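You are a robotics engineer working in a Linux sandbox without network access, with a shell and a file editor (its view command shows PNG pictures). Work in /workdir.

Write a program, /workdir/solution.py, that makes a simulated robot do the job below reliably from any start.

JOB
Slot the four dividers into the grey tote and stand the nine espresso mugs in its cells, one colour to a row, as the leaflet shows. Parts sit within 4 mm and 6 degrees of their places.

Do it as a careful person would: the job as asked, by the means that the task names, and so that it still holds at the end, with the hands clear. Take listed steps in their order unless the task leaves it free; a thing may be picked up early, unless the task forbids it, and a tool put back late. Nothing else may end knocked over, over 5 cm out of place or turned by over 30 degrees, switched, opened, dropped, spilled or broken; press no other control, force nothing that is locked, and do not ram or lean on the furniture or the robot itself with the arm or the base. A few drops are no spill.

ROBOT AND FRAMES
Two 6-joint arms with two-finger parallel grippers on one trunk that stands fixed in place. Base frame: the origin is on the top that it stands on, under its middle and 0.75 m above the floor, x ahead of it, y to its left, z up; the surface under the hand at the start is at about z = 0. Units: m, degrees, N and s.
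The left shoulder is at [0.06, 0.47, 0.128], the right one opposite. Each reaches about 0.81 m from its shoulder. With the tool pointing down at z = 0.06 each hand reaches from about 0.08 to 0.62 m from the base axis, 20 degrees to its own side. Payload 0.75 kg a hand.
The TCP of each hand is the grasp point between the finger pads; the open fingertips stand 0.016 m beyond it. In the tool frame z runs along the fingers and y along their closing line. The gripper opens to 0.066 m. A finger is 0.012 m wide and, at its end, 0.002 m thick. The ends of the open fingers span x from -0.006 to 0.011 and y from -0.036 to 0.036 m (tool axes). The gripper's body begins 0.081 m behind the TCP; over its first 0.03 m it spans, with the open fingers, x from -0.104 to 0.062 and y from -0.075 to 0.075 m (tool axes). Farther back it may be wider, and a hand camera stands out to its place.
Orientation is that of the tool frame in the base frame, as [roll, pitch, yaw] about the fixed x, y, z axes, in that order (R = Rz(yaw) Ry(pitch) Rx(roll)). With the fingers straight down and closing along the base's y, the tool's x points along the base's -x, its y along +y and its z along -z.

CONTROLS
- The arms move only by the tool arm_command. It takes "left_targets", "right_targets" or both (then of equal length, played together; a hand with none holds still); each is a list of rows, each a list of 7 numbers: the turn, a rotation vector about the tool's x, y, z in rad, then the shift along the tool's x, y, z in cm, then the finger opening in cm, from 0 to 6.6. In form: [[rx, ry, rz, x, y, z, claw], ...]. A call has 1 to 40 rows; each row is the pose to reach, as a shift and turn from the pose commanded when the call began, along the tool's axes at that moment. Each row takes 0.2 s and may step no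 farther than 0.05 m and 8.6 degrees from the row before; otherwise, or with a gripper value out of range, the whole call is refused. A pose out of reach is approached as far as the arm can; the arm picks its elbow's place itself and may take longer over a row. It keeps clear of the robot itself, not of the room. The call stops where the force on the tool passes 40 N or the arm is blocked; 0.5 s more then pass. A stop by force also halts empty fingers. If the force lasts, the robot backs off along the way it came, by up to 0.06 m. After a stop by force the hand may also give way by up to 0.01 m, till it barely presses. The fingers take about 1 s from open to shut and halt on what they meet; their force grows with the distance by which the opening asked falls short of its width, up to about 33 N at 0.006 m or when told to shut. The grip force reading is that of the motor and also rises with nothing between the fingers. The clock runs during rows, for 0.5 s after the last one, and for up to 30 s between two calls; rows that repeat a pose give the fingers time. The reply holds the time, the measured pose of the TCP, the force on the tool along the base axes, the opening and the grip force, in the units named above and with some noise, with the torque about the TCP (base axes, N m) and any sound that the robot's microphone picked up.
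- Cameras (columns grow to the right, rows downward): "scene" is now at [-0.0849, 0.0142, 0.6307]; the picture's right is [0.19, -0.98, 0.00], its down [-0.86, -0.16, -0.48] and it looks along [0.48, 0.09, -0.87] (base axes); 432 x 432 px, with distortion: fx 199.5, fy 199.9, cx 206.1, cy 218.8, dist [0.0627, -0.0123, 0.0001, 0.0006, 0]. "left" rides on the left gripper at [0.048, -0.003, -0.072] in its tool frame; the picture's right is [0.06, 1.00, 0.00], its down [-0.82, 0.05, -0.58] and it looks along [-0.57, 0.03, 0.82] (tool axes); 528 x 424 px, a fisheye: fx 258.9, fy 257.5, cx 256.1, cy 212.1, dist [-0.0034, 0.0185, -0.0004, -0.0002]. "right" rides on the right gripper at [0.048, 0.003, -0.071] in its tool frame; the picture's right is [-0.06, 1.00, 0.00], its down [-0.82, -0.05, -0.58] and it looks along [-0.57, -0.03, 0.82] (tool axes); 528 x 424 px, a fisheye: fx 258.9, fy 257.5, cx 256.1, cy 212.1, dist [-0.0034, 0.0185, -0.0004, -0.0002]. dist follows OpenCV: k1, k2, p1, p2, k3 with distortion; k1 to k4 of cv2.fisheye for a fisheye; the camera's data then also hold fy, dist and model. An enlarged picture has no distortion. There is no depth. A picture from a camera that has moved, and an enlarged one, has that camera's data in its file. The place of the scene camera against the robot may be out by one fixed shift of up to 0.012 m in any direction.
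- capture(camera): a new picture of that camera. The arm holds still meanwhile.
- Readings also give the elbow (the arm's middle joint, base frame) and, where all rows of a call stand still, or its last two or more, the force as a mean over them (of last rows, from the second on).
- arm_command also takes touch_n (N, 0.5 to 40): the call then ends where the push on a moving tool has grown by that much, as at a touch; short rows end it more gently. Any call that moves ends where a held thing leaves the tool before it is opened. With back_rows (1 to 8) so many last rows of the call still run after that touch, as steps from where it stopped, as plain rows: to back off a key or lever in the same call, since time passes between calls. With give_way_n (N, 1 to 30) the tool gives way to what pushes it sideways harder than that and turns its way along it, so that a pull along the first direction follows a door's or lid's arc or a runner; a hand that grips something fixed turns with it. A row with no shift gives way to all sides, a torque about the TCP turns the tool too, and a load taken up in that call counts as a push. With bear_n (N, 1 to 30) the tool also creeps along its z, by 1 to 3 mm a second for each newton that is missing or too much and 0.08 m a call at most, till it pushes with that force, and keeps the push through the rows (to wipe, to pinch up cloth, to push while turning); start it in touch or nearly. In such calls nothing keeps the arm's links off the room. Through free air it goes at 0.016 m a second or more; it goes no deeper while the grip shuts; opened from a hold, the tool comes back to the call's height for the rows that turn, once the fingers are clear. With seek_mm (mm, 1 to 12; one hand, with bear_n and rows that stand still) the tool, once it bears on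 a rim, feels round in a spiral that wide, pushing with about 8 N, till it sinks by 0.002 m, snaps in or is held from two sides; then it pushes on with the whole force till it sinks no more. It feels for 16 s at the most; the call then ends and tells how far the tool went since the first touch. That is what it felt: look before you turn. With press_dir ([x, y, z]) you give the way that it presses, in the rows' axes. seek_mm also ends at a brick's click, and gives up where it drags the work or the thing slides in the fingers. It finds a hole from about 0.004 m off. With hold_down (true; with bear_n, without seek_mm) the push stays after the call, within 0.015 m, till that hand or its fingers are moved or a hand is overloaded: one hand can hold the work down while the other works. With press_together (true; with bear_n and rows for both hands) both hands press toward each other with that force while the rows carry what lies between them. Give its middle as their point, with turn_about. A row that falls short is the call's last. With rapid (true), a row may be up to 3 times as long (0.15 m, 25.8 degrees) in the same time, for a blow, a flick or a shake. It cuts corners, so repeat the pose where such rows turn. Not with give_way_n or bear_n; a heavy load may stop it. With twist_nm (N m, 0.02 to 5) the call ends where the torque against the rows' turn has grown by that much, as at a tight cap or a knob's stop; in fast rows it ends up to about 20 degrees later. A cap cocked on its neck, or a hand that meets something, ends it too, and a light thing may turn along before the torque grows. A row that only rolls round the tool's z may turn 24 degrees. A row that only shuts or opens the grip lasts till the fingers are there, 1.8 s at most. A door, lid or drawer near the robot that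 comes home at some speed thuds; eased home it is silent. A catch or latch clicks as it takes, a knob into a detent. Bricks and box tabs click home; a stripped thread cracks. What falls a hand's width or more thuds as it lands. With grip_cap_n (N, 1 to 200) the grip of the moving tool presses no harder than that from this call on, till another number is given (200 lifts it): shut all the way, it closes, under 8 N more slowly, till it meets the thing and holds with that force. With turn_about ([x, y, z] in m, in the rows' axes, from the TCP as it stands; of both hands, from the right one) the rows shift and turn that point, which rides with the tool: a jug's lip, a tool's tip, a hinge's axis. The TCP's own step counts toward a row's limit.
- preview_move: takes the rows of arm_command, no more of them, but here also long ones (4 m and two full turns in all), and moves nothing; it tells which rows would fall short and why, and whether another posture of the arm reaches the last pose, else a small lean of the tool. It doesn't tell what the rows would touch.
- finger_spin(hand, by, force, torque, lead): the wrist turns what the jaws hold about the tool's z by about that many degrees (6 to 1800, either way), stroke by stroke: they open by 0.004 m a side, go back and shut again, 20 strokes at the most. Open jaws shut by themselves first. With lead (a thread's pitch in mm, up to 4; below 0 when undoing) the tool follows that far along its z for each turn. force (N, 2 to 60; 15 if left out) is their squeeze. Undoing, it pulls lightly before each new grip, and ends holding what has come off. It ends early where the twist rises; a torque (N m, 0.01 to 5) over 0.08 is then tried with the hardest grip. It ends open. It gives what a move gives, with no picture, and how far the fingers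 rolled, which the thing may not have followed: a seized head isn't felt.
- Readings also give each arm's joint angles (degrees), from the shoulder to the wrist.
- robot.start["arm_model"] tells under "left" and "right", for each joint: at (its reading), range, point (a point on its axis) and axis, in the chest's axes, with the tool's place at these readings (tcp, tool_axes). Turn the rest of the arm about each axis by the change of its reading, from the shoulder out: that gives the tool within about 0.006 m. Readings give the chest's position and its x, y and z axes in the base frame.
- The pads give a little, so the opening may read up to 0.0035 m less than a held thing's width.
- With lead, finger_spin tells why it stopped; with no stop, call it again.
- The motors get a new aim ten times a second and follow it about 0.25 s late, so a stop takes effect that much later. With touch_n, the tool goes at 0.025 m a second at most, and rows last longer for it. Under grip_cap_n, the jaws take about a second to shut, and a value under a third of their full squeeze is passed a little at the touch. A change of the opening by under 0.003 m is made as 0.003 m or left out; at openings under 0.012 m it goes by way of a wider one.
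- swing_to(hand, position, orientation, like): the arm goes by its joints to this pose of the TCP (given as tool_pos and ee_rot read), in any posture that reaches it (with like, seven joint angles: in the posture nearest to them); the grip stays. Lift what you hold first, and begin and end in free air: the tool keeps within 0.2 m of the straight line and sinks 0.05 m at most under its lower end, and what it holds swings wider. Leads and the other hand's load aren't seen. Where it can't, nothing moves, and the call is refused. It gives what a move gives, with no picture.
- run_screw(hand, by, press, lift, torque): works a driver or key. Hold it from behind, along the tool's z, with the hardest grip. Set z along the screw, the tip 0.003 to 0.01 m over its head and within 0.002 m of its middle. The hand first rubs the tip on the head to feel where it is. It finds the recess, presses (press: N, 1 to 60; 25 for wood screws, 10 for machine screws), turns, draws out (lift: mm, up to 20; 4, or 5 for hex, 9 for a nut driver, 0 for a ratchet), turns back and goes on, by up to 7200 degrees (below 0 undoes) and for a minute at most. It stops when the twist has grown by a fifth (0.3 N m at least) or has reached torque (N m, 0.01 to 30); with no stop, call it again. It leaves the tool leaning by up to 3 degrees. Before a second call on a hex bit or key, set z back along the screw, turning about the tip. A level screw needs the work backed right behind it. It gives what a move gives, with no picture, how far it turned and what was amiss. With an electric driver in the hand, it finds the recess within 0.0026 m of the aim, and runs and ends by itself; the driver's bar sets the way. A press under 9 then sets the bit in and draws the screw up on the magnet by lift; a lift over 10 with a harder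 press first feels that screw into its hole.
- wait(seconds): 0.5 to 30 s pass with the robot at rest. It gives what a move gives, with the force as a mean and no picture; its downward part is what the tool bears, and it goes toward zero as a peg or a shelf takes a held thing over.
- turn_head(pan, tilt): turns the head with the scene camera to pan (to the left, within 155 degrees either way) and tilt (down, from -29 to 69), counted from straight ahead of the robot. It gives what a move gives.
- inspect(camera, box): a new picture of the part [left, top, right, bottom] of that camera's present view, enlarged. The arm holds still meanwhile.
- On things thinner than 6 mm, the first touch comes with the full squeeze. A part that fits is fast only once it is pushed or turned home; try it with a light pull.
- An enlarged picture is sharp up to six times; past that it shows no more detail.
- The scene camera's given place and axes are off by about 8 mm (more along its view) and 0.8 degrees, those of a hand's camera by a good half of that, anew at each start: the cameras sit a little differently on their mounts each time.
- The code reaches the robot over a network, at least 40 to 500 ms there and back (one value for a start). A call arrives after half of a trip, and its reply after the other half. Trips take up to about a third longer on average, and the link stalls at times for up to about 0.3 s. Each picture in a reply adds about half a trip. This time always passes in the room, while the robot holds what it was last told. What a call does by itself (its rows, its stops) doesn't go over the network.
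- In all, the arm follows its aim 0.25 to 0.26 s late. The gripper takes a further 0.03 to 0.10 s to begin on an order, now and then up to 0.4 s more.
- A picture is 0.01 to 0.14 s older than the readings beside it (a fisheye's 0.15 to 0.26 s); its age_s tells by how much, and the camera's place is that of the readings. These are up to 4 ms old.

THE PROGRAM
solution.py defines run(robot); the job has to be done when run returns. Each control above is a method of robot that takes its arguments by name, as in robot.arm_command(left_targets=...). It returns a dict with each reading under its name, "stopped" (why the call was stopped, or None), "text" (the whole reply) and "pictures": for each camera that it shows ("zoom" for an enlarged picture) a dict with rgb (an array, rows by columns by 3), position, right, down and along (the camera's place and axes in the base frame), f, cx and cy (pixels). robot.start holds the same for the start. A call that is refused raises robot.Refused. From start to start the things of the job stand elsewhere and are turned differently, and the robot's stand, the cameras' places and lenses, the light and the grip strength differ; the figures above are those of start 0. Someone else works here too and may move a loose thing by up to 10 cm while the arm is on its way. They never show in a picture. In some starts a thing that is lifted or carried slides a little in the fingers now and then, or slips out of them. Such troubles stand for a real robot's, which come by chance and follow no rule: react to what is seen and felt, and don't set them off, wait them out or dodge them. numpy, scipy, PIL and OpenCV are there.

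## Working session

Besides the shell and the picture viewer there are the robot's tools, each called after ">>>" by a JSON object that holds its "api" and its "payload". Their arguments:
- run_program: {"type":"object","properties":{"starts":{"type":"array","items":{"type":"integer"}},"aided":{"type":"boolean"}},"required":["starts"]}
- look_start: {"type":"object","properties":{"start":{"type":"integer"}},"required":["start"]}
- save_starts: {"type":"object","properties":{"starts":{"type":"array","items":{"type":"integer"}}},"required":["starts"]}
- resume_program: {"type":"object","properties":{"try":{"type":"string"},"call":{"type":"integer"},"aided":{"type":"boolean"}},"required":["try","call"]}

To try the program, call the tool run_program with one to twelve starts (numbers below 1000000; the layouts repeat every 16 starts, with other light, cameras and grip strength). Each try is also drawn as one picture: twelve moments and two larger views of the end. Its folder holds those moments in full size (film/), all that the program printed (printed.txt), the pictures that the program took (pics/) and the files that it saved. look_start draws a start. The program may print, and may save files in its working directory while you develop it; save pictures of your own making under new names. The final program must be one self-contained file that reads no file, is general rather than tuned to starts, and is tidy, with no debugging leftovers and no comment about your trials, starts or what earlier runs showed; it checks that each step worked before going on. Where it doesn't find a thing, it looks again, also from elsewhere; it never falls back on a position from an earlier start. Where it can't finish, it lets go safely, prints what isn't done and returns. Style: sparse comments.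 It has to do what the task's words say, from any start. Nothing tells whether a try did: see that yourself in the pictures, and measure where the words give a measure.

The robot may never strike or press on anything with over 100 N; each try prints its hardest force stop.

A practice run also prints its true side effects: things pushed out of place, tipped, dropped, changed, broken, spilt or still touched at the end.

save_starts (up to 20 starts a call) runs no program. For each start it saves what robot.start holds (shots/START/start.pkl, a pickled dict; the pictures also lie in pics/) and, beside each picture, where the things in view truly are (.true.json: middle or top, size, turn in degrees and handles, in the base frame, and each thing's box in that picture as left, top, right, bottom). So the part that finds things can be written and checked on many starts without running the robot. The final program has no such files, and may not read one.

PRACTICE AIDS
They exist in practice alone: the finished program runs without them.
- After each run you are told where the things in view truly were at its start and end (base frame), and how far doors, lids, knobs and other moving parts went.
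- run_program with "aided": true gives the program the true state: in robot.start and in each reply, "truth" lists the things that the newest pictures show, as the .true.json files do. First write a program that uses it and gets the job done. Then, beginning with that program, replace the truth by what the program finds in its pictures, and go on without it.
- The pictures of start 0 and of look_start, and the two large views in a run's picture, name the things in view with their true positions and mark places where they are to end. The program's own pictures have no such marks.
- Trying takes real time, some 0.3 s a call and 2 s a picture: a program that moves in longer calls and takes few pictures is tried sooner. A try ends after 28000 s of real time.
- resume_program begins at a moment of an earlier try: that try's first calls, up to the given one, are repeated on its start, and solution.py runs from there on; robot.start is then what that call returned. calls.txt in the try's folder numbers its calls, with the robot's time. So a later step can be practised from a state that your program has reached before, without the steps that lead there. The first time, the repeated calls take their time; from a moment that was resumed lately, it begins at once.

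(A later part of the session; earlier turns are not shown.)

```bash
cd /workdir && cat src/d_arm.py src/e_world.py
```

```text
OPEN = .066
HAND = (((-.04, -.075, -.125), (.04, .075, -.081)), ((-.104, -.035, -.16), (0, .035, -.081)),
        ((0, -.025, -.11), (.068, .025, -.062)))
HAND_POINTS = np.vstack([lattice(*box, (3, 3, 2)) for box in HAND])


class Trouble(Exception):
    """A step that did not work out."""


def downward(heading, lean=0.):
    """Tool axes with x towards the heading and the fingers leaning that way from straight down."""
    return rot(Z * heading) @ rot(X * np.pi) @ rot(Y * lean)


def eased(n):
    """Shares of a move, slowing towards the end."""
    t = np.arange(1, int(n) + 1) / int(n)
    return t + t * t - t ** 3


class Arm:
    """One arm, with a running estimate of how its true pose differs from its readings."""
    JOINTS = [0, 1, 3, 4, 5, 6]
    OFFSET, BASE, SAG, LOCAL, MOUNT = slice(0, 6), slice(6, 12), 12, slice(13, 19), slice(19, 25)
    DOUBT = np.r_[np.array([1, 1, 1.5, 2, 2, 2.5]) * DEG, .013, .013, .003, np.array([.3, .3, 1.1, .3]) * DEG,
                  [.001] * 3, [.2 * DEG] * 3, .004, .003, .005, [.35 * DEG] * 3]

    def __init__(self, robot, side):
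        self.robot, self.side = robot, side
        start = robot.start
        model, chest = start['arm_model'][side], Z * start['chest position'][2]
        self.zero = np.radians(model['at'])[self.JOINTS]
        self.limits = np.radians(model['range'])[self.JOINTS]
        self.points = np.array(model['point'])[self.JOINTS] + chest
        self.axes = unit(np.array(model['axis'])[self.JOINTS])
        self.home = pose(model['tcp'] + chest, Rotation.from_matrix(np.array(model['tool_axes']).T).as_matrix())
        self.shoulder = self.points[1]
        self.error, self.cov = np.zeros(25), np.diag(self.DOUBT ** 2)
        # Where each joint rests against its command after turning down (row 0) or up (row 1).
        self.lag = np.radians([[.15, 1.7, .95, .25, .3, .3], [-.15, .3, .05, -.2, -.3, -.25]])
        self.push = np.zeros(6)
        self.q = self.zero
        self.read(start)
        self.command, self.opening = self.reading, OPEN
        self.mount = inv(self.reading) @ View(start['pictures'][side]).told
        self.synced = False
        self.load, self.held = None, np.eye(4)

    def chain(self, q):
        T, axes, points = np.eye(4), [], []
        for axis, point, angle in zip(self.axes, self.points, q - self.zero):
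            axes.append(T[:3, :3] @ axis)
            points.append(apply(T, point))
            R = rot(axis * angle)
            T = T @ pose(point - R @ point, R)
        T = T @ self.home
        return T, np.vstack([np.cross(axes, T[:3, 3] - np.array(points)).T, np.transpose(axes)]), np.array(points)

    def model(self, q):
        """True tool pose at these readings, and its derivative by the error terms."""
        e = self.error
        load = np.sin(q[1]) + .5 * np.sin(q[1] + q[2]) - .9
        T, J, _ = self.chain(q + e[self.OFFSET] + np.eye(6)[1] * load * e[self.SAG])
        base = np.eye(6)
        base[:3, 3:] = np.cross(np.eye(3), T[:3, 3]).T
        T = nudged(T, base @ e[self.BASE] + e[self.LOCAL])
        return T, np.c_[J, base, J[:, 1] * load, np.eye(6), np.zeros((6, 6))]

    @property
    def tool(self):
        return self.model(self.q)[0]

    @property
    def camera(self):
        return nudged(self.mount, self.error[self.MOUNT])

    def solve(self, goal, q, forward=None):
        """Joint readings for a pose, or None where it is out of reach."""
        q = np.array(q, float)
        for _ in range(25):
            T, J = (forward or self.model)(q)[:2]
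            miss, J = gap(T, goal), J[:, :6]
            if np.abs(miss).max() < 2e-5:
                return q
            step = np.linalg.solve(J.T @ J + 1e-6 * np.eye(6), J.T @ miss)
            q += step * min(1, .4 / np.abs(step).max())
        return None

    def posture(self, goal, margin=4 * DEG):
        """The elbow-up posture for a pose, or None where it is out of reach or near a joint's limit."""
        out = goal[:3, 3] - .2 * goal[:3, 2] - self.shoulder - self.error[self.BASE][:3]
        if norm(out) > .615:
            return None
        q = np.array([np.arctan2(out[1], out[0]) * self.axes[0, 2], 0, 90 * DEG, 0, 90 * DEG, 0])
        T, J, _ = self.chain(q)
        q[5] = wrap(yaw_of(goal) - yaw_of(T)) * np.sign(J[5, 5])
        q = self.solve(goal, q)
        if q is None:
            return None
        q[5] = wrap(q[5])
        fits = (q > self.limits[:, 0] + margin).all() and (q < self.limits[:, 1] - margin).all()
        return q if fits and q[2] > 28 * DEG else None

    def read(self, reply):
        side, before = self.side, self.q
        axes = Rotation.from_euler('xyz', reply[side + '_ee_rot'], degrees=True).as_matrix()
        self.reading = pose(reply[side + '_tool_pos'], axes)
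        self.width = reply[side + '_grip_width']
        rough = np.radians(reply[side + '_joint angles'])[self.JOINTS]
        q = self.solve(self.reading, rough, self.chain)
        self.q = rough if q is None or np.abs(q - rough).max() > 2 * DEG else q
        keep = np.exp(-norm(self.q - before) / .8)
        fade = np.ones(25)
        fade[self.LOCAL] = keep
        self.error = self.error * fade
        self.cov = self.cov * np.outer(fade, fade) + np.diag((1 - fade ** 2) * self.DOUBT ** 2)

    def resync(self):
        """Sets the commanded pose outright, since rows only count from it."""
        T = self.chain(self.q - self.lag.mean(0))[0]
        angles = np.insert(np.degrees(self.q), 2, 0)
        try:
            self.read(self.robot.swing_to(
                hand=self.side, position=T[:3, 3].tolist(), like=angles.tolist(),
                orientation=Rotation.from_matrix(T[:3, :3]).as_euler('xyz', degrees=True).tolist()))
        except self.robot.Refused:
            return
        self.command, self.synced, self.push = T, True, np.zeros(6)

    def rows(self, poses):
        steps = [inv(self.command) @ T for T in poses]
        return [[*rotvec(D[:3, :3]).tolist(), *(D[:3, 3] * 100).tolist(), self.opening * 100] for D in steps]

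    def send(self, poses, **options):
        for i in range(0, len(poses), 16):
            part = poses[i:i + 16]
            reply = self.robot.arm_command(**{self.side + '_targets': self.rows(part)}, **options)
            self.command = part[-1]
            self.read(reply)
            if reply['stopped'] or 'short by' in reply['text']:
                self.command, self.synced = self.chain(self.q - self.lag.mean(0))[0], False
                raise Trouble(f"{self.side} arm: {reply['stopped'] or 'fell short'}")

    def follow(self, path, hold=2, learn=True):
        """Moves through joint readings, leading each joint by the lag that its friction causes."""
        poses, start, last = [], self.q, self.q
        for q in path:
            self.push = np.where(np.abs(q - last) > 1e-6, np.clip(self.push + (q - last) / (.04 * DEG), -1, 1), 0)
            aim = q - self.lag.mean(0) - self.push * (self.lag[1] - self.lag[0]) / 2
            T, before = self.chain(aim)[0], poses[-1] if poses else self.command
            d = gap(before, T)
            n = int(max(norm(d[:3]) / .045, norm(d[3:]) / (8.3 * DEG))) + 1
            poses += [nudged(before, d * k / n) for k in range(1, n + 1)]
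            last = q
        self.send(poses + poses[-1:] * hold)
        if learn:
            lag = np.clip(self.q - aim, self.lag.min(0) - .6 * DEG, self.lag.max(0) + .6 * DEG)
            for j in np.flatnonzero(np.abs(self.push) == 1):
                side = int(self.push[j] > 0)
                self.lag[side, j] += (.3 if abs(last[j] - start[j]) > 8 * DEG else .6) * (lag[j] - self.lag[side, j])

    def trace(self, poses):
        path = [self.q]
        for T in poses:
            path.append(self.solve(T, path[-1]))
            if path[-1] is None:
                raise Trouble(f'{self.side} arm: out of reach')
        return path[1:]

    def line(self, goal, step=.02, **options):
        """Moves the tool along a straight line, slowing towards the end."""
        start = self.tool
        d = gap(start, goal)
        shares = eased(max(norm(d[:3]) / step, norm(d[3:]) / (6 * DEG)) + 2)
        self.follow(self.trace([nudged(start, d * t) for t in shares]), **options)

    def approach(self, goal):
        """Comes to a pose from a little above, with a run-up in every joint so that none sticks short."""
        q = self.solve(goal, self.q)
        above = None if q is None else self.solve(raised(goal, .02), q)
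        if above is None:
            raise Trouble(f'{self.side} arm: out of reach')
        run = q - above
        run = np.where(np.abs(run) > .8 * DEG, run, .8 * DEG * np.sign(run))
        self.follow([self.q + (q - run - self.q) * t for t in eased(4 + norm(q - run - self.q) / (4 * DEG))],
                    hold=0, learn=False)
        self.follow([q - run * (1 - t) for t in eased(5)])

    def links(self, q):
        """Points along the upper arm, forearm and wrist."""
        T, _, joints = self.chain(q)
        corners = [joints[1], joints[2], joints[4], T[:3, 3] - .15 * T[:3, 2]]
        return [np.linspace(a, b, n) + self.error[self.BASE][:3] for a, b, n in zip(corners, corners[1:], (6, 6, 2))]

    def cloud(self, q, opening=None):
        """Points and radii that cover the arm and what it holds."""
        T = self.model(q)[0]
        parts = [(apply(T, FingerShape(opening or self.width).cloud()), 0),
                 (apply(T, HAND_POINTS), .008),
                 (np.vstack(self.links(q)), .05)]
        if self.load:
            parts.append((apply(T @ self.held, self.load.shape.hull), 0))
        return np.vstack([P for P, _ in parts]), np.concatenate([np.full(len(P), r) for P, r in parts])

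    def own_room(self, q, opening=None):
        """How far the commanded hand stays outside the zone that the robot keeps round the arm's base."""
        T = self.chain(q - self.lag.mean(0))[0]
        fingers = FingerShape(opening or self.width).cloud()
        P = apply(T, np.vstack([fingers, HAND_POINTS]))
        P = np.c_[norm(P[:, :2] - self.shoulder[:2]), P[:, 2]]
        return min(outside_box(P[:len(fingers)], -1, (.115, .087)).min(), outside_box(P, -1, (.066, .22)).min())

    def solids(self):
        """Convex solids that cover the arm in a picture."""
        T, cube = self.tool, lattice([-1] * 3, [1] * 3)
        hand = FingerShape(self.width).solids() + [lattice(*box) for box in HAND]
        return ([apply(T, P) for P in hand] + [self.shoulder + cube * [.05, .05, .04] - Z * .06]
                + [np.vstack([P[0] + .038 * cube, P[-1] + .038 * cube]) for P in self.links(self.q)])

    def grip(self, opening):
        self.opening = opening
        self.send([self.command])
        self.send([self.command] * 2)

    def look(self):
        """A picture from the hand camera, with its expected pose and the fingers masked."""
        view = View(self.robot.capture(camera=self.side)['pictures'][self.side])
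        q = self.solve(view.told @ inv(self.mount), self.q, self.chain)
        self.q = self.q if q is None else q
        tool, A = self.model(self.q)
        T = tool @ self.camera
        A[:3] += np.cross(A[3:].T, T[:3, 3] - tool[:3, 3]).T
        A[:, self.MOUNT] = np.kron(np.eye(2), tool[:3, :3])
        noise = spread(.0003, .08)
        view.reset(T, np.linalg.cholesky(A @ self.cov @ A.T + noise @ noise.T))
        view.slope = A
        for solid in FingerShape(self.width).solids():
            view.block(apply(tool, solid), 4)
        return view

    def learn(self, view):
        """Takes a fitted camera pose into the error estimate."""
        before = view.root @ view.root.T
        gain = self.cov @ view.slope.T @ np.linalg.inv(before)
        self.error = self.error + gain @ gap(view.guess, view.T)
        self.cov = self.cov - gain @ (before - view.cov) @ gain.T

    def doubt_place(self):
        self.cov[self.LOCAL, self.LOCAL] += np.diag(self.DOUBT[self.LOCAL] ** 2)

    def find_mount(self):
        """Finds where the camera sits on the hand from the outline of the open fingers."""
        self.read(self.robot.wait(seconds=1))
        view = View(self.robot.capture(camera=self.side)['pictures'][self.side])
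        self.mount = inv(self.reading) @ view.told
        view.reset(self.mount, np.diag(self.DOUBT[self.MOUNT]))
        fingers = Body(np.eye(4), shape=FingerShape(OPEN))
        if align([(view, fingers)], starts=120)[view, fingers][0] < .65:
            return False
        view.slope = np.eye(25)[self.MOUNT]
        view.cov = view.cov + np.diag([.0003] * 3 + [0] * 3) ** 2
        self.learn(view)
        return True


class Part(Body):
    """A mug or a divider; seat is its pose in the tote once it stands there."""

    def __init__(self, T, kind):
        self.kind, self.board = kind, kind in LENGTH
        self.wide, self.narrow = (.022, .016) if self.board else (OPEN, .0605)
        self.seat, self.origin, self.missed = None, None, 0
        super().__init__(T, shape=BoardShape(kind) if self.board else MugShape())

    def fits(self, width):
        return .0006 < width < .005 if self.board else .051 < width < .059

    def loosen(self, shift, turn):
        return self.reset(self.T, spread(shift, turn, self.T[:3, :3]))


def surprise(body):
    """Squared distance of a fitted pose from its guess, in deviations."""
    return (np.linalg.lstsq(body.root, gap(body.guess, body.T), rcond=None)[0] ** 2).sum()


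def apart(A, B, points):
    """How far these points of a thing lie apart in two of its poses."""
    return norm(apply(A, points) - apply(B, points)).max()


class World:
    """The things on the table, as the cameras have last shown them."""
    TILES = [np.array([x, y, 0]) for y in (.07, .39, -.25) for x in (.48, .13)]
    RIM = lattice(TOTE * [-.5, -.5, 1], TOTE * [.5, .5, 1], (2, 2, 1))

    def __init__(self, robot, arms):
        self.robot, self.arms = robot, arms
        self.scene = View(robot.start['pictures']['scene'])
        self.tote = self.leaflet = None
        self.parts = []

    def things(self, *but):
        return [b for b in (self.tote, self.leaflet, *self.parts) if b and b not in but]

    def loose(self, kind):
        return [p for p in self.parts if p.kind == kind and p.seat is None]

    def in_tote(self, point, margin=0.):
        return (np.abs(apply(inv(self.tote.T), point)[:2]) < TOTE[:2] / 2 + margin).all()

    def clearance(self, arm, q, opening=None, but=None):
        """The least distance from the arm, and what it holds, to anything else."""
        P, radius = arm.cloud(q, opening)
        post = np.c_[P[:, 0] + .15 * P[:, 2], P[:, 1]]
        gaps = [P[:, 2], .75 - P[:, 0], norm(post) - np.where(P[:, 2] < .05, .055, .04)]
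        gaps += [b.shape.distance(apply(inv(b.T), P)) for b in self.things(but, arm.load)]
        return min((np.min(gaps, 0) - radius).min(), arm.own_room(q, opening))

    def zoom(self, centre, half):
        """An enlarged scene picture of a square on the table, with the arms masked."""
        uv = self.scene.project(np.r_[centre[:2], 0] + lattice((-half, -half, 0), (half, half, .07)))
        size = np.array(self.scene.rgb.shape[1::-1])
        side = min(np.ptp(uv, axis=0).max(), size.min() - 1)
        low = np.clip((uv.min(0) + uv.max(0) - side) / 2, 0, size - 1 - side)
        reply = self.robot.inspect(camera='scene', box=[int(v) for v in (*low, *(low + side))])
        return self.masked(View(reply['pictures']['zoom']).reset(self.scene.T), self.arms)

    def masked(self, view, arms):
        for arm in arms:
            for solid in arm.solids():
                view.block(solid, 4)
        return view

    def look(self, arm):
        return self.masked(arm.look(), [a for a in self.arms if a is not arm])

    def best_outline(self, view, shape, centre, half, yaws, root):
        found = [(0., None)]
        for T in spot_outline(view, shape, centre, half, yaws):
            body = Body(T, spread([.008, .008, 0], [0, 0, 3]), shape)
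            view.reset(self.scene.T, root)
            share, count = align([(view, body)], self.things(self.tote), 30)[view, body]
            found.append((share * min(1, count / 50), body))
        return max(found, key=lambda f: f[0])

    def find_tote(self):
        """Finds the tote, and from its known size corrects the scene camera's height and tilt."""
        for pan in (None, 0, 20, -20):
            if pan is not None:
                self.robot.turn_head(pan=pan, tilt=55)
                self.scene = View(self.robot.capture(camera='scene')['pictures']['scene'])
            root = spread([.008, .008, .018], .8, self.scene.T[:3, :3])
            centre, yaws = np.array([.33, 0]), np.arange(-135, 45, 5) * DEG
            share, tote = self.best_outline(self.zoom(centre, .36), ToteShape(), centre, .26, yaws, root)
            if share < .5:
                continue
            view = self.zoom(tote.T[:3, 3], .17).reset(self.scene.T, root)
            tote.reset(tote.T, spread([.01, .01, 0], [0, 0, 2]))
            if align([(view, tote)], starts=200)[view, tote][0] > .6:
                self.scene.reset(view.T)
                self.tote = tote.reset(tote.T)
                return
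        raise Trouble('the tote is not to be seen')

    def find_leaflet(self):
        view = self.masked(View(self.robot.capture(camera='scene')['pictures']['scene']).reset(self.scene.T), self.arms)
        share, leaflet = self.best_outline(view, LeafletShape(), np.array([.52, 0]), .2,
                                           np.arange(-24, 25, 4) * DEG, spread(.002, .2))
        if share > .45:
            self.leaflet = leaflet

    def tote_at_rest(self, view=None):
        """Measures the tote anew and tells whether it is where it last was."""
        tote, before = self.tote, self.tote.T
        view = view or self.zoom(before[:3, 3], .16)
        tote.reset(before, spread([.003, .003, 0], [0, 0, 1]))
        share, count = align([(view, tote)], self.things(), 30)[view, tote]
        if share < .6 or count < 25:
            yaws = yaw_of(before) + np.arange(-30, 31, 5) * DEG
            parts, self.parts = self.parts, [a.load for a in self.arms if a.load]
            share, found = self.best_outline(self.zoom(before[:3, 3], .28), tote.shape, before[:2, 3], .13, yaws,
                                             np.zeros((6, 0)))
            self.parts = parts
            if share < .4:
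                tote.reset(before)
                raise Trouble('lost sight of the tote')
            tote.T = found.T
        still = apart(tote.T, before, self.RIM) < .0015
        tote.reset(before if still else tote.T)
        for part in self.parts:
            if part.seat is not None:
                part.reset(tote.T @ part.seat)
        if not still:
            for arm in self.arms:
                arm.doubt_place()
        return still

    def await_tote(self):
        for _ in range(12):
            if self.tote_at_rest():
                return
            self.robot.wait(seconds=1)
        raise Trouble('the tote does not come to rest')

    def turn_handle(self, view, mug):
        votes = handle_votes(view, mug, self.things())
        votes = sum(np.roll(votes, k) * np.exp(-.5 * (k / 1.2) ** 2) for k in range(-3, 4)) / 3
        unseen = sum(np.roll(votes, k) for k in range(-10, 11)) / 200
        best = np.argmax(votes + unseen + .02 * np.cos(np.arange(90) * 4 * DEG))
        mug.reset(mug.T @ flat(0, 0, 0, best * 4 * DEG))

    def in_plain_view(self, view, mug):
        rim, eye = apply(mug.T, ring(12) * MUG_R), view.T[:3, 3]
        hidden = [b.shape.hides(apply(inv(b.T), eye), apply(inv(b.T), rim)).any() for b in self.things(mug)]
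        return view.sample(view.free, view.project(rim)).all() and not any(hidden)

    def find_mugs(self, view, centre, half, close=False):
        """Renews the loose mugs within a square of this view; only a close view corrects the known ones."""
        def inside(T, margin):
            return np.abs(T[:2, 3] - centre[:2]).max() < half + margin

        held, root = [arm.load for arm in self.arms], view.root
        known, seen, fresh = [p for p in self.parts if not p.board], [], []
        view.reset(view.T)
        for point, colour in spot_mugs(view, centre, half + .05):
            mug = Part(flat(*point[:2], MUG_H + FLOOR * self.in_tote(point)), colour)
            mug.shape = MugShape(handle=False)
            printed = self.leaflet and self.leaflet.shape.distance(apply(inv(self.leaflet.T), point[None]))[0] < .02
            if printed or align([(view, mug.loosen([.003, .003, 0], 0))], starts=10)[view, mug][0] < .35:
                continue
            same = [p for p in known if p.kind == colour and norm((p.T - mug.T)[:2, 3]) < (.04 if close else .022)]
            if same:
                seen.append(same[0])
                if close and same[0].seat is None and same[0] not in held:
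                    fresh.append(same[0].reset(flat(*mug.T[:3, 3], yaw_of(same[0].T))))
            elif inside(mug.T, .015):
                mug.shape = MugShape()
                fresh.append(mug)
                self.parts.append(mug)
        for mug in known:
            if mug in seen:
                mug.missed = 0
            elif mug.seat is None and mug not in held and inside(mug.T, 0) and self.in_plain_view(view, mug):
                mug.missed += 1
                if mug.missed > 1 or sum(p.kind == mug.kind for p in self.parts) > 3:
                    self.parts.remove(mug)
        for mug in fresh:
            self.turn_handle(view, mug)
        view.reset(view.T, root)
        return seen + fresh

    def find_boards(self, view, centre, half):
        """The dividers that stand outside the tote within a square of this view."""
        view.reset(view.T)
        for T in spot_boards(view, centre, half):
            if not self.in_tote(T[:3, 3], .008):
                board = Part(T, board_kind(view, T)).loosen([.008, .002, 0], [0, 0, 1])
                share, count = align([(view, board)], [self.tote], 30)[view, board]
                if share > .4 and count > 40:
                    yield board

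    def renew_mugs(self):
        for centre in self.TILES:
            self.find_mugs(self.zoom(centre, .21), centre, .18)

    def renew_boards(self):
        for centre in lattice((.36, -.25, 0), (.18, .39, 0), (2, 3, 1)):
            found = list(self.find_boards(self.zoom(centre, .2), centre, .21))
            if found:
                self.parts = found + [p for p in self.parts if not p.board or p.seat is not None]
                return

    def survey(self, boards):
        self.await_tote()
        self.find_leaflet()
        self.renew_mugs()
        if boards:
            self.renew_boards()
```

```bash
cd /workdir && cat -n src/f_job.py | sed -n 1,290p
```

```text
     1	# The leaflet's steps: each kind of part with its places in the tote.
     2	STEPS = ([('long', [flat(0, s * PITCH[1] / 2, FLOOR + BOARD_H) for s in (1, -1)]),
     3	          ('short', [flat(s * PITCH[0] / 2, 0, FLOOR + BOARD_H, 90 * DEG) for s in (-1, 1)])]
     4	         + [(colour, [flat(*(PITCH * [column, row] + MUG_OFFSET), FLOOR + MUG_H, HANDLE_TURN) for column in (1, 0, -1)])
     5	            for colour, row in ROWS])
     6	HALF_TURN = flat(0, 0, 0, np.pi)
     7	PADS = pose((.003, 0, .007))
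     8	
     9	
    10	def grip_at(point, heading, lean):
    11	    return pose(point, downward(heading * DEG, lean * DEG)) @ inv(PADS)
    12	
    13	
    14	# Ways to hold a part, as (cost, tool pose in the part's frame), best first.
    15	MUG_GRIPS = sorted((((turn / 45) ** 2 + (lean / 20) ** 2 + back / 30 + (.008 - depth) * 150,
    16	                     grip_at(-Z * depth, back + turn, lean))
    17	                    for back in (0, 180) for turn in (-64, -50, -35, -20, -8, 0, 8, 16, 24, 35, 50, 64)
    18	                    for lean in (0, 12, -12, 22, -22, 31, -31) for depth in (.008, .004)), key=lambda g: g[0])
    19	BOARD_GRIPS = sorted((((shift / .05) ** 2 + (lean / 20) ** 2, grip_at((shift, 0, -.013), back, lean))
    20	                      for back in (0, 180) for shift in (0, .014, -.014, .066, -.066)
    21	                      for lean in (0, 12, -12, 24, -24)), key=lambda g: g[0])
    22	
    23	Carry = namedtuple('Carry', 'part arm grip seat spot')
    24	
    25	
    26	class Job:
    27	    def __init__(self, robot):
    28	        self.robot = robot
    29	        self.arms = [Arm(robot, 'left'), Arm(robot, 'right')]
    30	        self.world = World(robot, self.arms)
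    31	        self.filled, self.awkward = {}, []
    32	
    33	    def other(self, arm):
    34	        return self.arms[arm is self.arms[0]]
    35	
    36	    # Moving
    37	
    38	    def travel(self, arm, goal):
    39	        """Swings to a pose along the lowest arch that clears everything."""
    40	        end, start = arm.posture(goal, DEG), arm.q
    41	        if end is None:
    42	            raise Trouble(f'{arm.side} arm: out of reach')
    43	        low, far = arm.tool[2, 3], norm(gap(arm.tool, goal)[:3])
    44	        shares = eased(max(np.abs(end - start).max() / (6.5 * DEG), far / .028) + 2)
    45	        enough = min(.02, *(self.world.clearance(arm, q) - .001 for q in (start, end)))
    46	        paths = []
    47	        for lift, pull in ((.02, 0), (.06, .04), (.1, .1), (.16, .18)):
    48	            path = []
    49	            for t in shares:
    50	                q = start + (end - start) * t
    51	                T, arch = arm.model(q)[0], np.sqrt(abs(np.sin(np.pi * t))) * min(1, far / .15)
    52	                out = (T[:3, 3] - arm.shoulder) * [1, 1, 0]
    53	                T[:3, 3] -= unit(out) * arch * np.clip(norm(out) - .2, 0, pull)
    54	                T[2, 3] = low + (goal[2, 3] - low) * t + lift * arch
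    55	                bent = arm.solve(T, q)
    56	                path.append(q if bent is None or np.abs(bent - q).max() > 70 * DEG else bent)
    57	            paths.append((min(self.world.clearance(arm, q) for q in path), path))
    58	            if paths[-1][0] >= enough:
    59	                break
    60	        room, path = max(paths, key=lambda p: p[0])
    61	        if room < min(.004, enough):
    62	            raise Trouble(f'{arm.side} arm: no free way')
    63	        arm.follow(path)
    64	
    65	    def park(self, arm):
    66	        goal = pose((.3, np.copysign(.55, arm.shoulder[1]), .28), downward(np.pi))
    67	        if norm(gap(arm.tool, goal)[:3]) > .05:
    68	            self.travel(arm, goal)
    69	
    70	    def rise(self, arm, height):
    71	        """Lifts the hand straight up, as far towards this height as it reaches."""
    72	        for z in np.arange(height, arm.tool[2, 3] + .005, -.02):
    73	            goal = raised(arm.tool, z - arm.tool[2, 3])
    74	            if arm.posture(goal, 0) is not None:
    75	                return arm.line(goal, .012, learn=arm.synced)
    76	
    77	    def vantage(self, arm, point, heading, height):
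    78	        """Takes the hand above a point, or as near to that as it comes."""
    79	        home = unit((arm.shoulder - point) * [1, 1, 0])
    80	        for pull in (.07, .1, .13, .16, .2, .25):
    81	            goal = pose(point * [1, 1, 0] + home * pull + Z * height, downward(heading))
    82	            q = arm.posture(goal)
    83	            if q is not None and q[2] > 38 * DEG and self.world.clearance(arm, q) > .015:
    84	                return self.travel(arm, goal)
    85	        raise Trouble(f'{arm.side} arm: no place to look from')
    86	
    87	    def watch(self, arm):
    88	        """Aims the hand camera at the tote from the arm's own side."""
    89	        side = unit(np.array([-.25, np.sign(arm.shoulder[1]), 0]))
    90	        goal = pose(self.world.tote.T[:3, 3] + side * .225 + Z * .25, downward(np.arctan2(side[1], side[0]), -42 * DEG))
    91	        if norm(gap(arm.tool, goal)[:3]) > .02:
    92	            self.travel(arm, goal)
    93	
    94	    # Measuring
    95	
    96	    def landmarks(self, view):
    97	        return [(view, self.world.tote)] + [(view, p.reset(p.T)) for p in self.world.parts
    98	                                            if p.board and p.seat is not None]
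    99	
   100	    def calibrate(self, arm):
   101	        """Learns the arm's true pose from looks at its own fingers and at the tote."""
   102	        world, sign = self.world, np.sign(arm.shoulder[1])
   103	        mounted, looks = False, 0
   104	        for turn, height in ((0, .22), (70, .19), (-40, .21), (35, .24), (0, .25), (60, .23)):
   105	            self.vantage(arm, world.tote.T[:3, 3] - X * .03, (180 - sign * turn) * DEG, height)
   106	            mounted = mounted or arm.find_mount()
   107	            view = world.look(arm)
   108	            if not world.tote_at_rest():
   109	                world.await_tote()
   110	                continue
   111	            share, count = align([(view, world.tote)], world.things(), 200)[view, world.tote]
   112	            if share > .7 and count > 60 and surprise(view) < 30:
   113	                arm.learn(view)
   114	                looks += 1
   115	            if mounted and looks >= 2:
   116	                return
   117	        if not looks:
   118	            raise Trouble(f'the {arm.side} camera does not show the tote')
   119	
   120	    def examine(self, arm, part, near):
   121	        """Measures a standing part with the hand camera; near tells that it was just seen from this hand."""
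   122	        world, view = self.world, self.world.look(arm)
   123	        if part.board:
   124	            rack = [p for p in world.parts if p.board and p.seat is None] if part.seat is None else [part]
   125	            shift = [.002, .001, .0003] if near else [.006, .003, .0003]
   126	            pairs = [(view, p.loosen(shift, [.7, .1, .7])) for p in rack]
   127	        elif near or part in world.find_mugs(view, part.T[:3, 3], .11, close=True):
   128	            pairs = [(view, part.loosen([.003, .003, 0], [0, 0, 5]))]
   129	        else:
   130	            world.parts = [p for p in world.parts if p is not part]
   131	            return False
   132	        share, count = align(pairs, world.things())[view, part]
   133	        if share < .4 or count < 25 or surprise(view) > 30:
   134	            for _, p in pairs:
   135	                p.reset(p.guess)
   136	            raise Trouble(f'the {part.kind} part is not where it was')
   137	        arm.learn(view)
   138	        return True
   139	
   140	    def steady_views(self, *arms):
   141	        """Pictures from these hands and of the scene, all taken while the tote stands still."""
   142	        world = self.world
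   143	        for _ in range(4):
   144	            views = [world.look(arm) for arm in arms if arm]
   145	            scene = world.zoom(world.tote.T[:3, 3], .17)
   146	            if world.tote_at_rest(scene):
   147	                return views, scene.reset(scene.T, spread(.0005, .04))
   148	            world.await_tote()
   149	        raise Trouble('the tote does not come to rest')
   150	
   151	    def measure_load(self, arm, watcher=None):
   152	        """Measures the held part and the tote together."""
   153	        world, part = self.world, arm.load
   154	        part.reset(arm.tool @ arm.held)
   155	        views, scene = self.steady_views(arm, watcher)
   156	        if part.board:
   157	            part.loosen([.004, .0008, .003], [.5, 2, .5])
   158	            pairs = [(v, part) for v in (*views, scene)] + [(scene, world.tote)]
   159	            fits = align(pairs + [pair for v in views for pair in self.landmarks(v)], world.things(), 100)
   160	            in_camera = inv(views[0].T) @ part.T
   161	            if max(fits[pair][0] for pair in pairs[:-1]) < .4:
   162	                raise Trouble('the divider is not seen in the hand')
   163	        else:
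   164	            in_camera = self.see_held_mug(arm, views[0])
   165	            fits = align(self.landmarks(views[0]), world.things())
   166	        for a, view in zip((arm, watcher), views):
   167	            if fits[view, world.tote][0] > .45 and surprise(view) < 35:
   168	                a.learn(view)
   169	        arm.held = arm.camera @ in_camera
   170	        part.reset(arm.tool @ arm.held)
   171	
   172	    def see_held_mug(self, arm, view):
   173	        mug, root = arm.load.reset(arm.tool @ arm.held), view.root
   174	        mug.loosen([.002, .001, .003], [1.5, 4, 4])
   175	        if align([(view.reset(view.T), mug)])[view, mug][0] < .4:
   176	            raise Trouble('the mug is not seen in the hand')
   177	        view.reset(view.T, root)
   178	        return inv(view.T) @ mug.T
   179	
   180	    # Planning
   181	
   182	    def strain(self, arm, part, T, opening):
   183	        """How awkward it is to have the hand at a pose and to lift it from there."""
   184	        high = arm.posture(raised(T, .095))
   185	        low = None if high is None else arm.solve(T, high)
   186	        if low is None or (low < arm.limits[:, 0] + 2 * DEG).any() or (low > arm.limits[:, 1] - 2 * DEG).any():
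   187	            return np.inf
   188	        room = min(self.world.clearance(arm, q, opening, part) for q in (low, high))
   189	        if room < .0015:
   190	            return np.inf
   191	        failed = sum(a is arm and norm(gap(T, A) / np.repeat([.015, 14 * DEG], 3)) < 1 for a, A in self.awkward)
   192	        stretch = max(0, (57 if part.board else 45) - high[2] / DEG)
   193	        return (stretch / 14) ** 2 + (max(0, .007 - room) / .003) ** 2 + 1.5 * failed
   194	
   195	    def hold(self, part, stations, limit=np.inf):
   196	        """The easiest way to hold a part at each of these poses and openings, as (cost, arm, grip)."""
   197	        best = limit, None, None
   198	        for cost, grip in BOARD_GRIPS if part.board else MUG_GRIPS:
   199	            for arm in self.arms:
   200	                total = cost
   201	                for T, opening in stations:
   202	                    if total < best[0]:
   203	                        total += self.strain(arm, part, T @ grip, opening)
   204	                if total < best[0]:
   205	                    best = total, arm, grip
   206	        return best
   207	
   208	    def free_spots(self, part):
   209	        """Places on the table that both arms reach, with room for a mug."""
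   210	        spots = []
   211	        for p in lattice((.11, -.2, .03), (.27, .2, .03), (5, 11, 1)):
   212	            room = min(b.shape.distance(apply(inv(b.T), p[None]))[0] for b in self.world.things(part))
   213	            if room > .06 and not self.world.in_tote(p):
   214	                far = max(norm((p - arm.shoulder)[:2]) for arm in self.arms)
   215	                spots.append((max(far, .5) - min(room, .09) + max(0, .16 - norm(p[:2])), p))
   216	        return [p for _, p in sorted(spots, key=lambda s: s[0])]
   217	
   218	    def direct(self, parts, seat, limit=np.inf):
   219	        """The easiest carry of one of these parts straight into a seat."""
   220	        tote, best = self.world.tote.T, None
   221	        for part in sorted(parts, key=lambda p: norm((p.T - tote)[:2, 3])):
   222	            for way in [seat, seat @ HALF_TURN] if part.board else [seat]:
   223	                cost, arm, grip = self.hold(part, [(part.T, part.wide), (tote @ way, part.narrow)], limit)
   224	                if arm:
   225	                    limit, best = cost - .1, Carry(part, arm, grip, way, None)
   226	        return best
   227	
   228	    def plan(self, parts, seat):
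   229	        """The next carry towards a seat; a mug may go by way of the table, to change the grip or the hand."""
   230	        if parts[0].board:
   231	            return self.direct(parts, seat)
   232	        onward, taker, regrip = self.hold(parts[0], [(self.world.tote.T @ seat, parts[0].narrow)])
   233	        if not taker:
   234	            return None
   235	        picks = sorted(((*self.hold(p, [(p.T, p.wide)]), p) for p in parts), key=lambda pick: pick[0])
   236	        carry = self.direct(parts, seat, picks[0][0] + onward + 3)
   237	        for _, arm, grip, part in picks:
   238	            spot = self.stopover(part, (arm, grip), (taker, regrip)) if arm and not carry else None
   239	            if spot is not None:
   240	                return Carry(part, arm, grip, None, spot)
   241	        return carry or self.direct(parts, seat)
   242	
   243	    def stopover(self, mug, *holds):
   244	        """The pose on the table at which the mug is most easily held in each of these ways."""
   245	        least, best = np.inf, None
   246	        for spot in self.free_spots(mug)[:12]:
   247	            for turn in (0, 40, -40, 80, -80, 120, -120, 180):
   248	                stop = flat(*spot[:2], MUG_H, np.pi + turn * DEG)
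   249	                cost = sum(self.strain(arm, mug, stop @ grip, OPEN) for arm, grip in holds)
   250	                if cost < .6:
   251	                    return stop
   252	                if cost < least:
   253	                    least, best = cost, stop
   254	        return best
   255	
   256	    # Handling
   257	
   258	    def fetch(self, arm, part, grip):
   259	        """Picks a part up; False if it turns out to stand too differently for this grip."""
   260	        planned = self.strain(arm, part, part.T @ grip, part.wide)
   261	        self.travel(arm, raised(part.T @ grip, .08))
   262	        if not self.examine(arm, part, near=False) or self.strain(arm, part, part.T @ grip, part.wide) > planned + 1.5:
   263	            return False
   264	        for attempt in range(6):
   265	            goal = raised(part.T @ grip, .032)
   266	            if norm(gap(arm.tool, goal)[3:]) > 15 * DEG:
   267	                self.travel(arm, raised(goal, .03))
   268	            arm.approach(goal)
   269	            self.examine(arm, part, near=True)
   270	            miss = gap(arm.tool, raised(part.T @ grip, .032)) / (1 + .15 * attempt)
   271	            if norm(miss[:2]) < .0018 and norm(miss[3:]) < (1 if part.board else 3) * DEG:
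   272	                break
   273	        else:
   274	            raise Trouble('the hand does not settle over the part')
   275	        if part.board:
   276	            arm.grip(part.wide)
   277	        goal = part.T @ grip
   278	        arm.line(goal, .008)
   279	        if norm(gap(arm.tool, goal)[:3]) > .005:
   280	            raise Trouble('the fingers met something on the way down')
   281	        arm.grip(0)
   282	        if not part.fits(arm.width):
   283	            raise Trouble('the fingers closed on the wrong width')
   284	        arm.load, arm.held = part, inv(arm.tool) @ part.T
   285	        arm.held[1, 3] = 0
   286	        self.filled = {k: p for k, p in self.filled.items() if p is not part}
   287	        part.seat, part.origin = None, part.T
   288	        arm.line(raised(goal, .08), .009, learn=False)
   289	        return True
   290	
```

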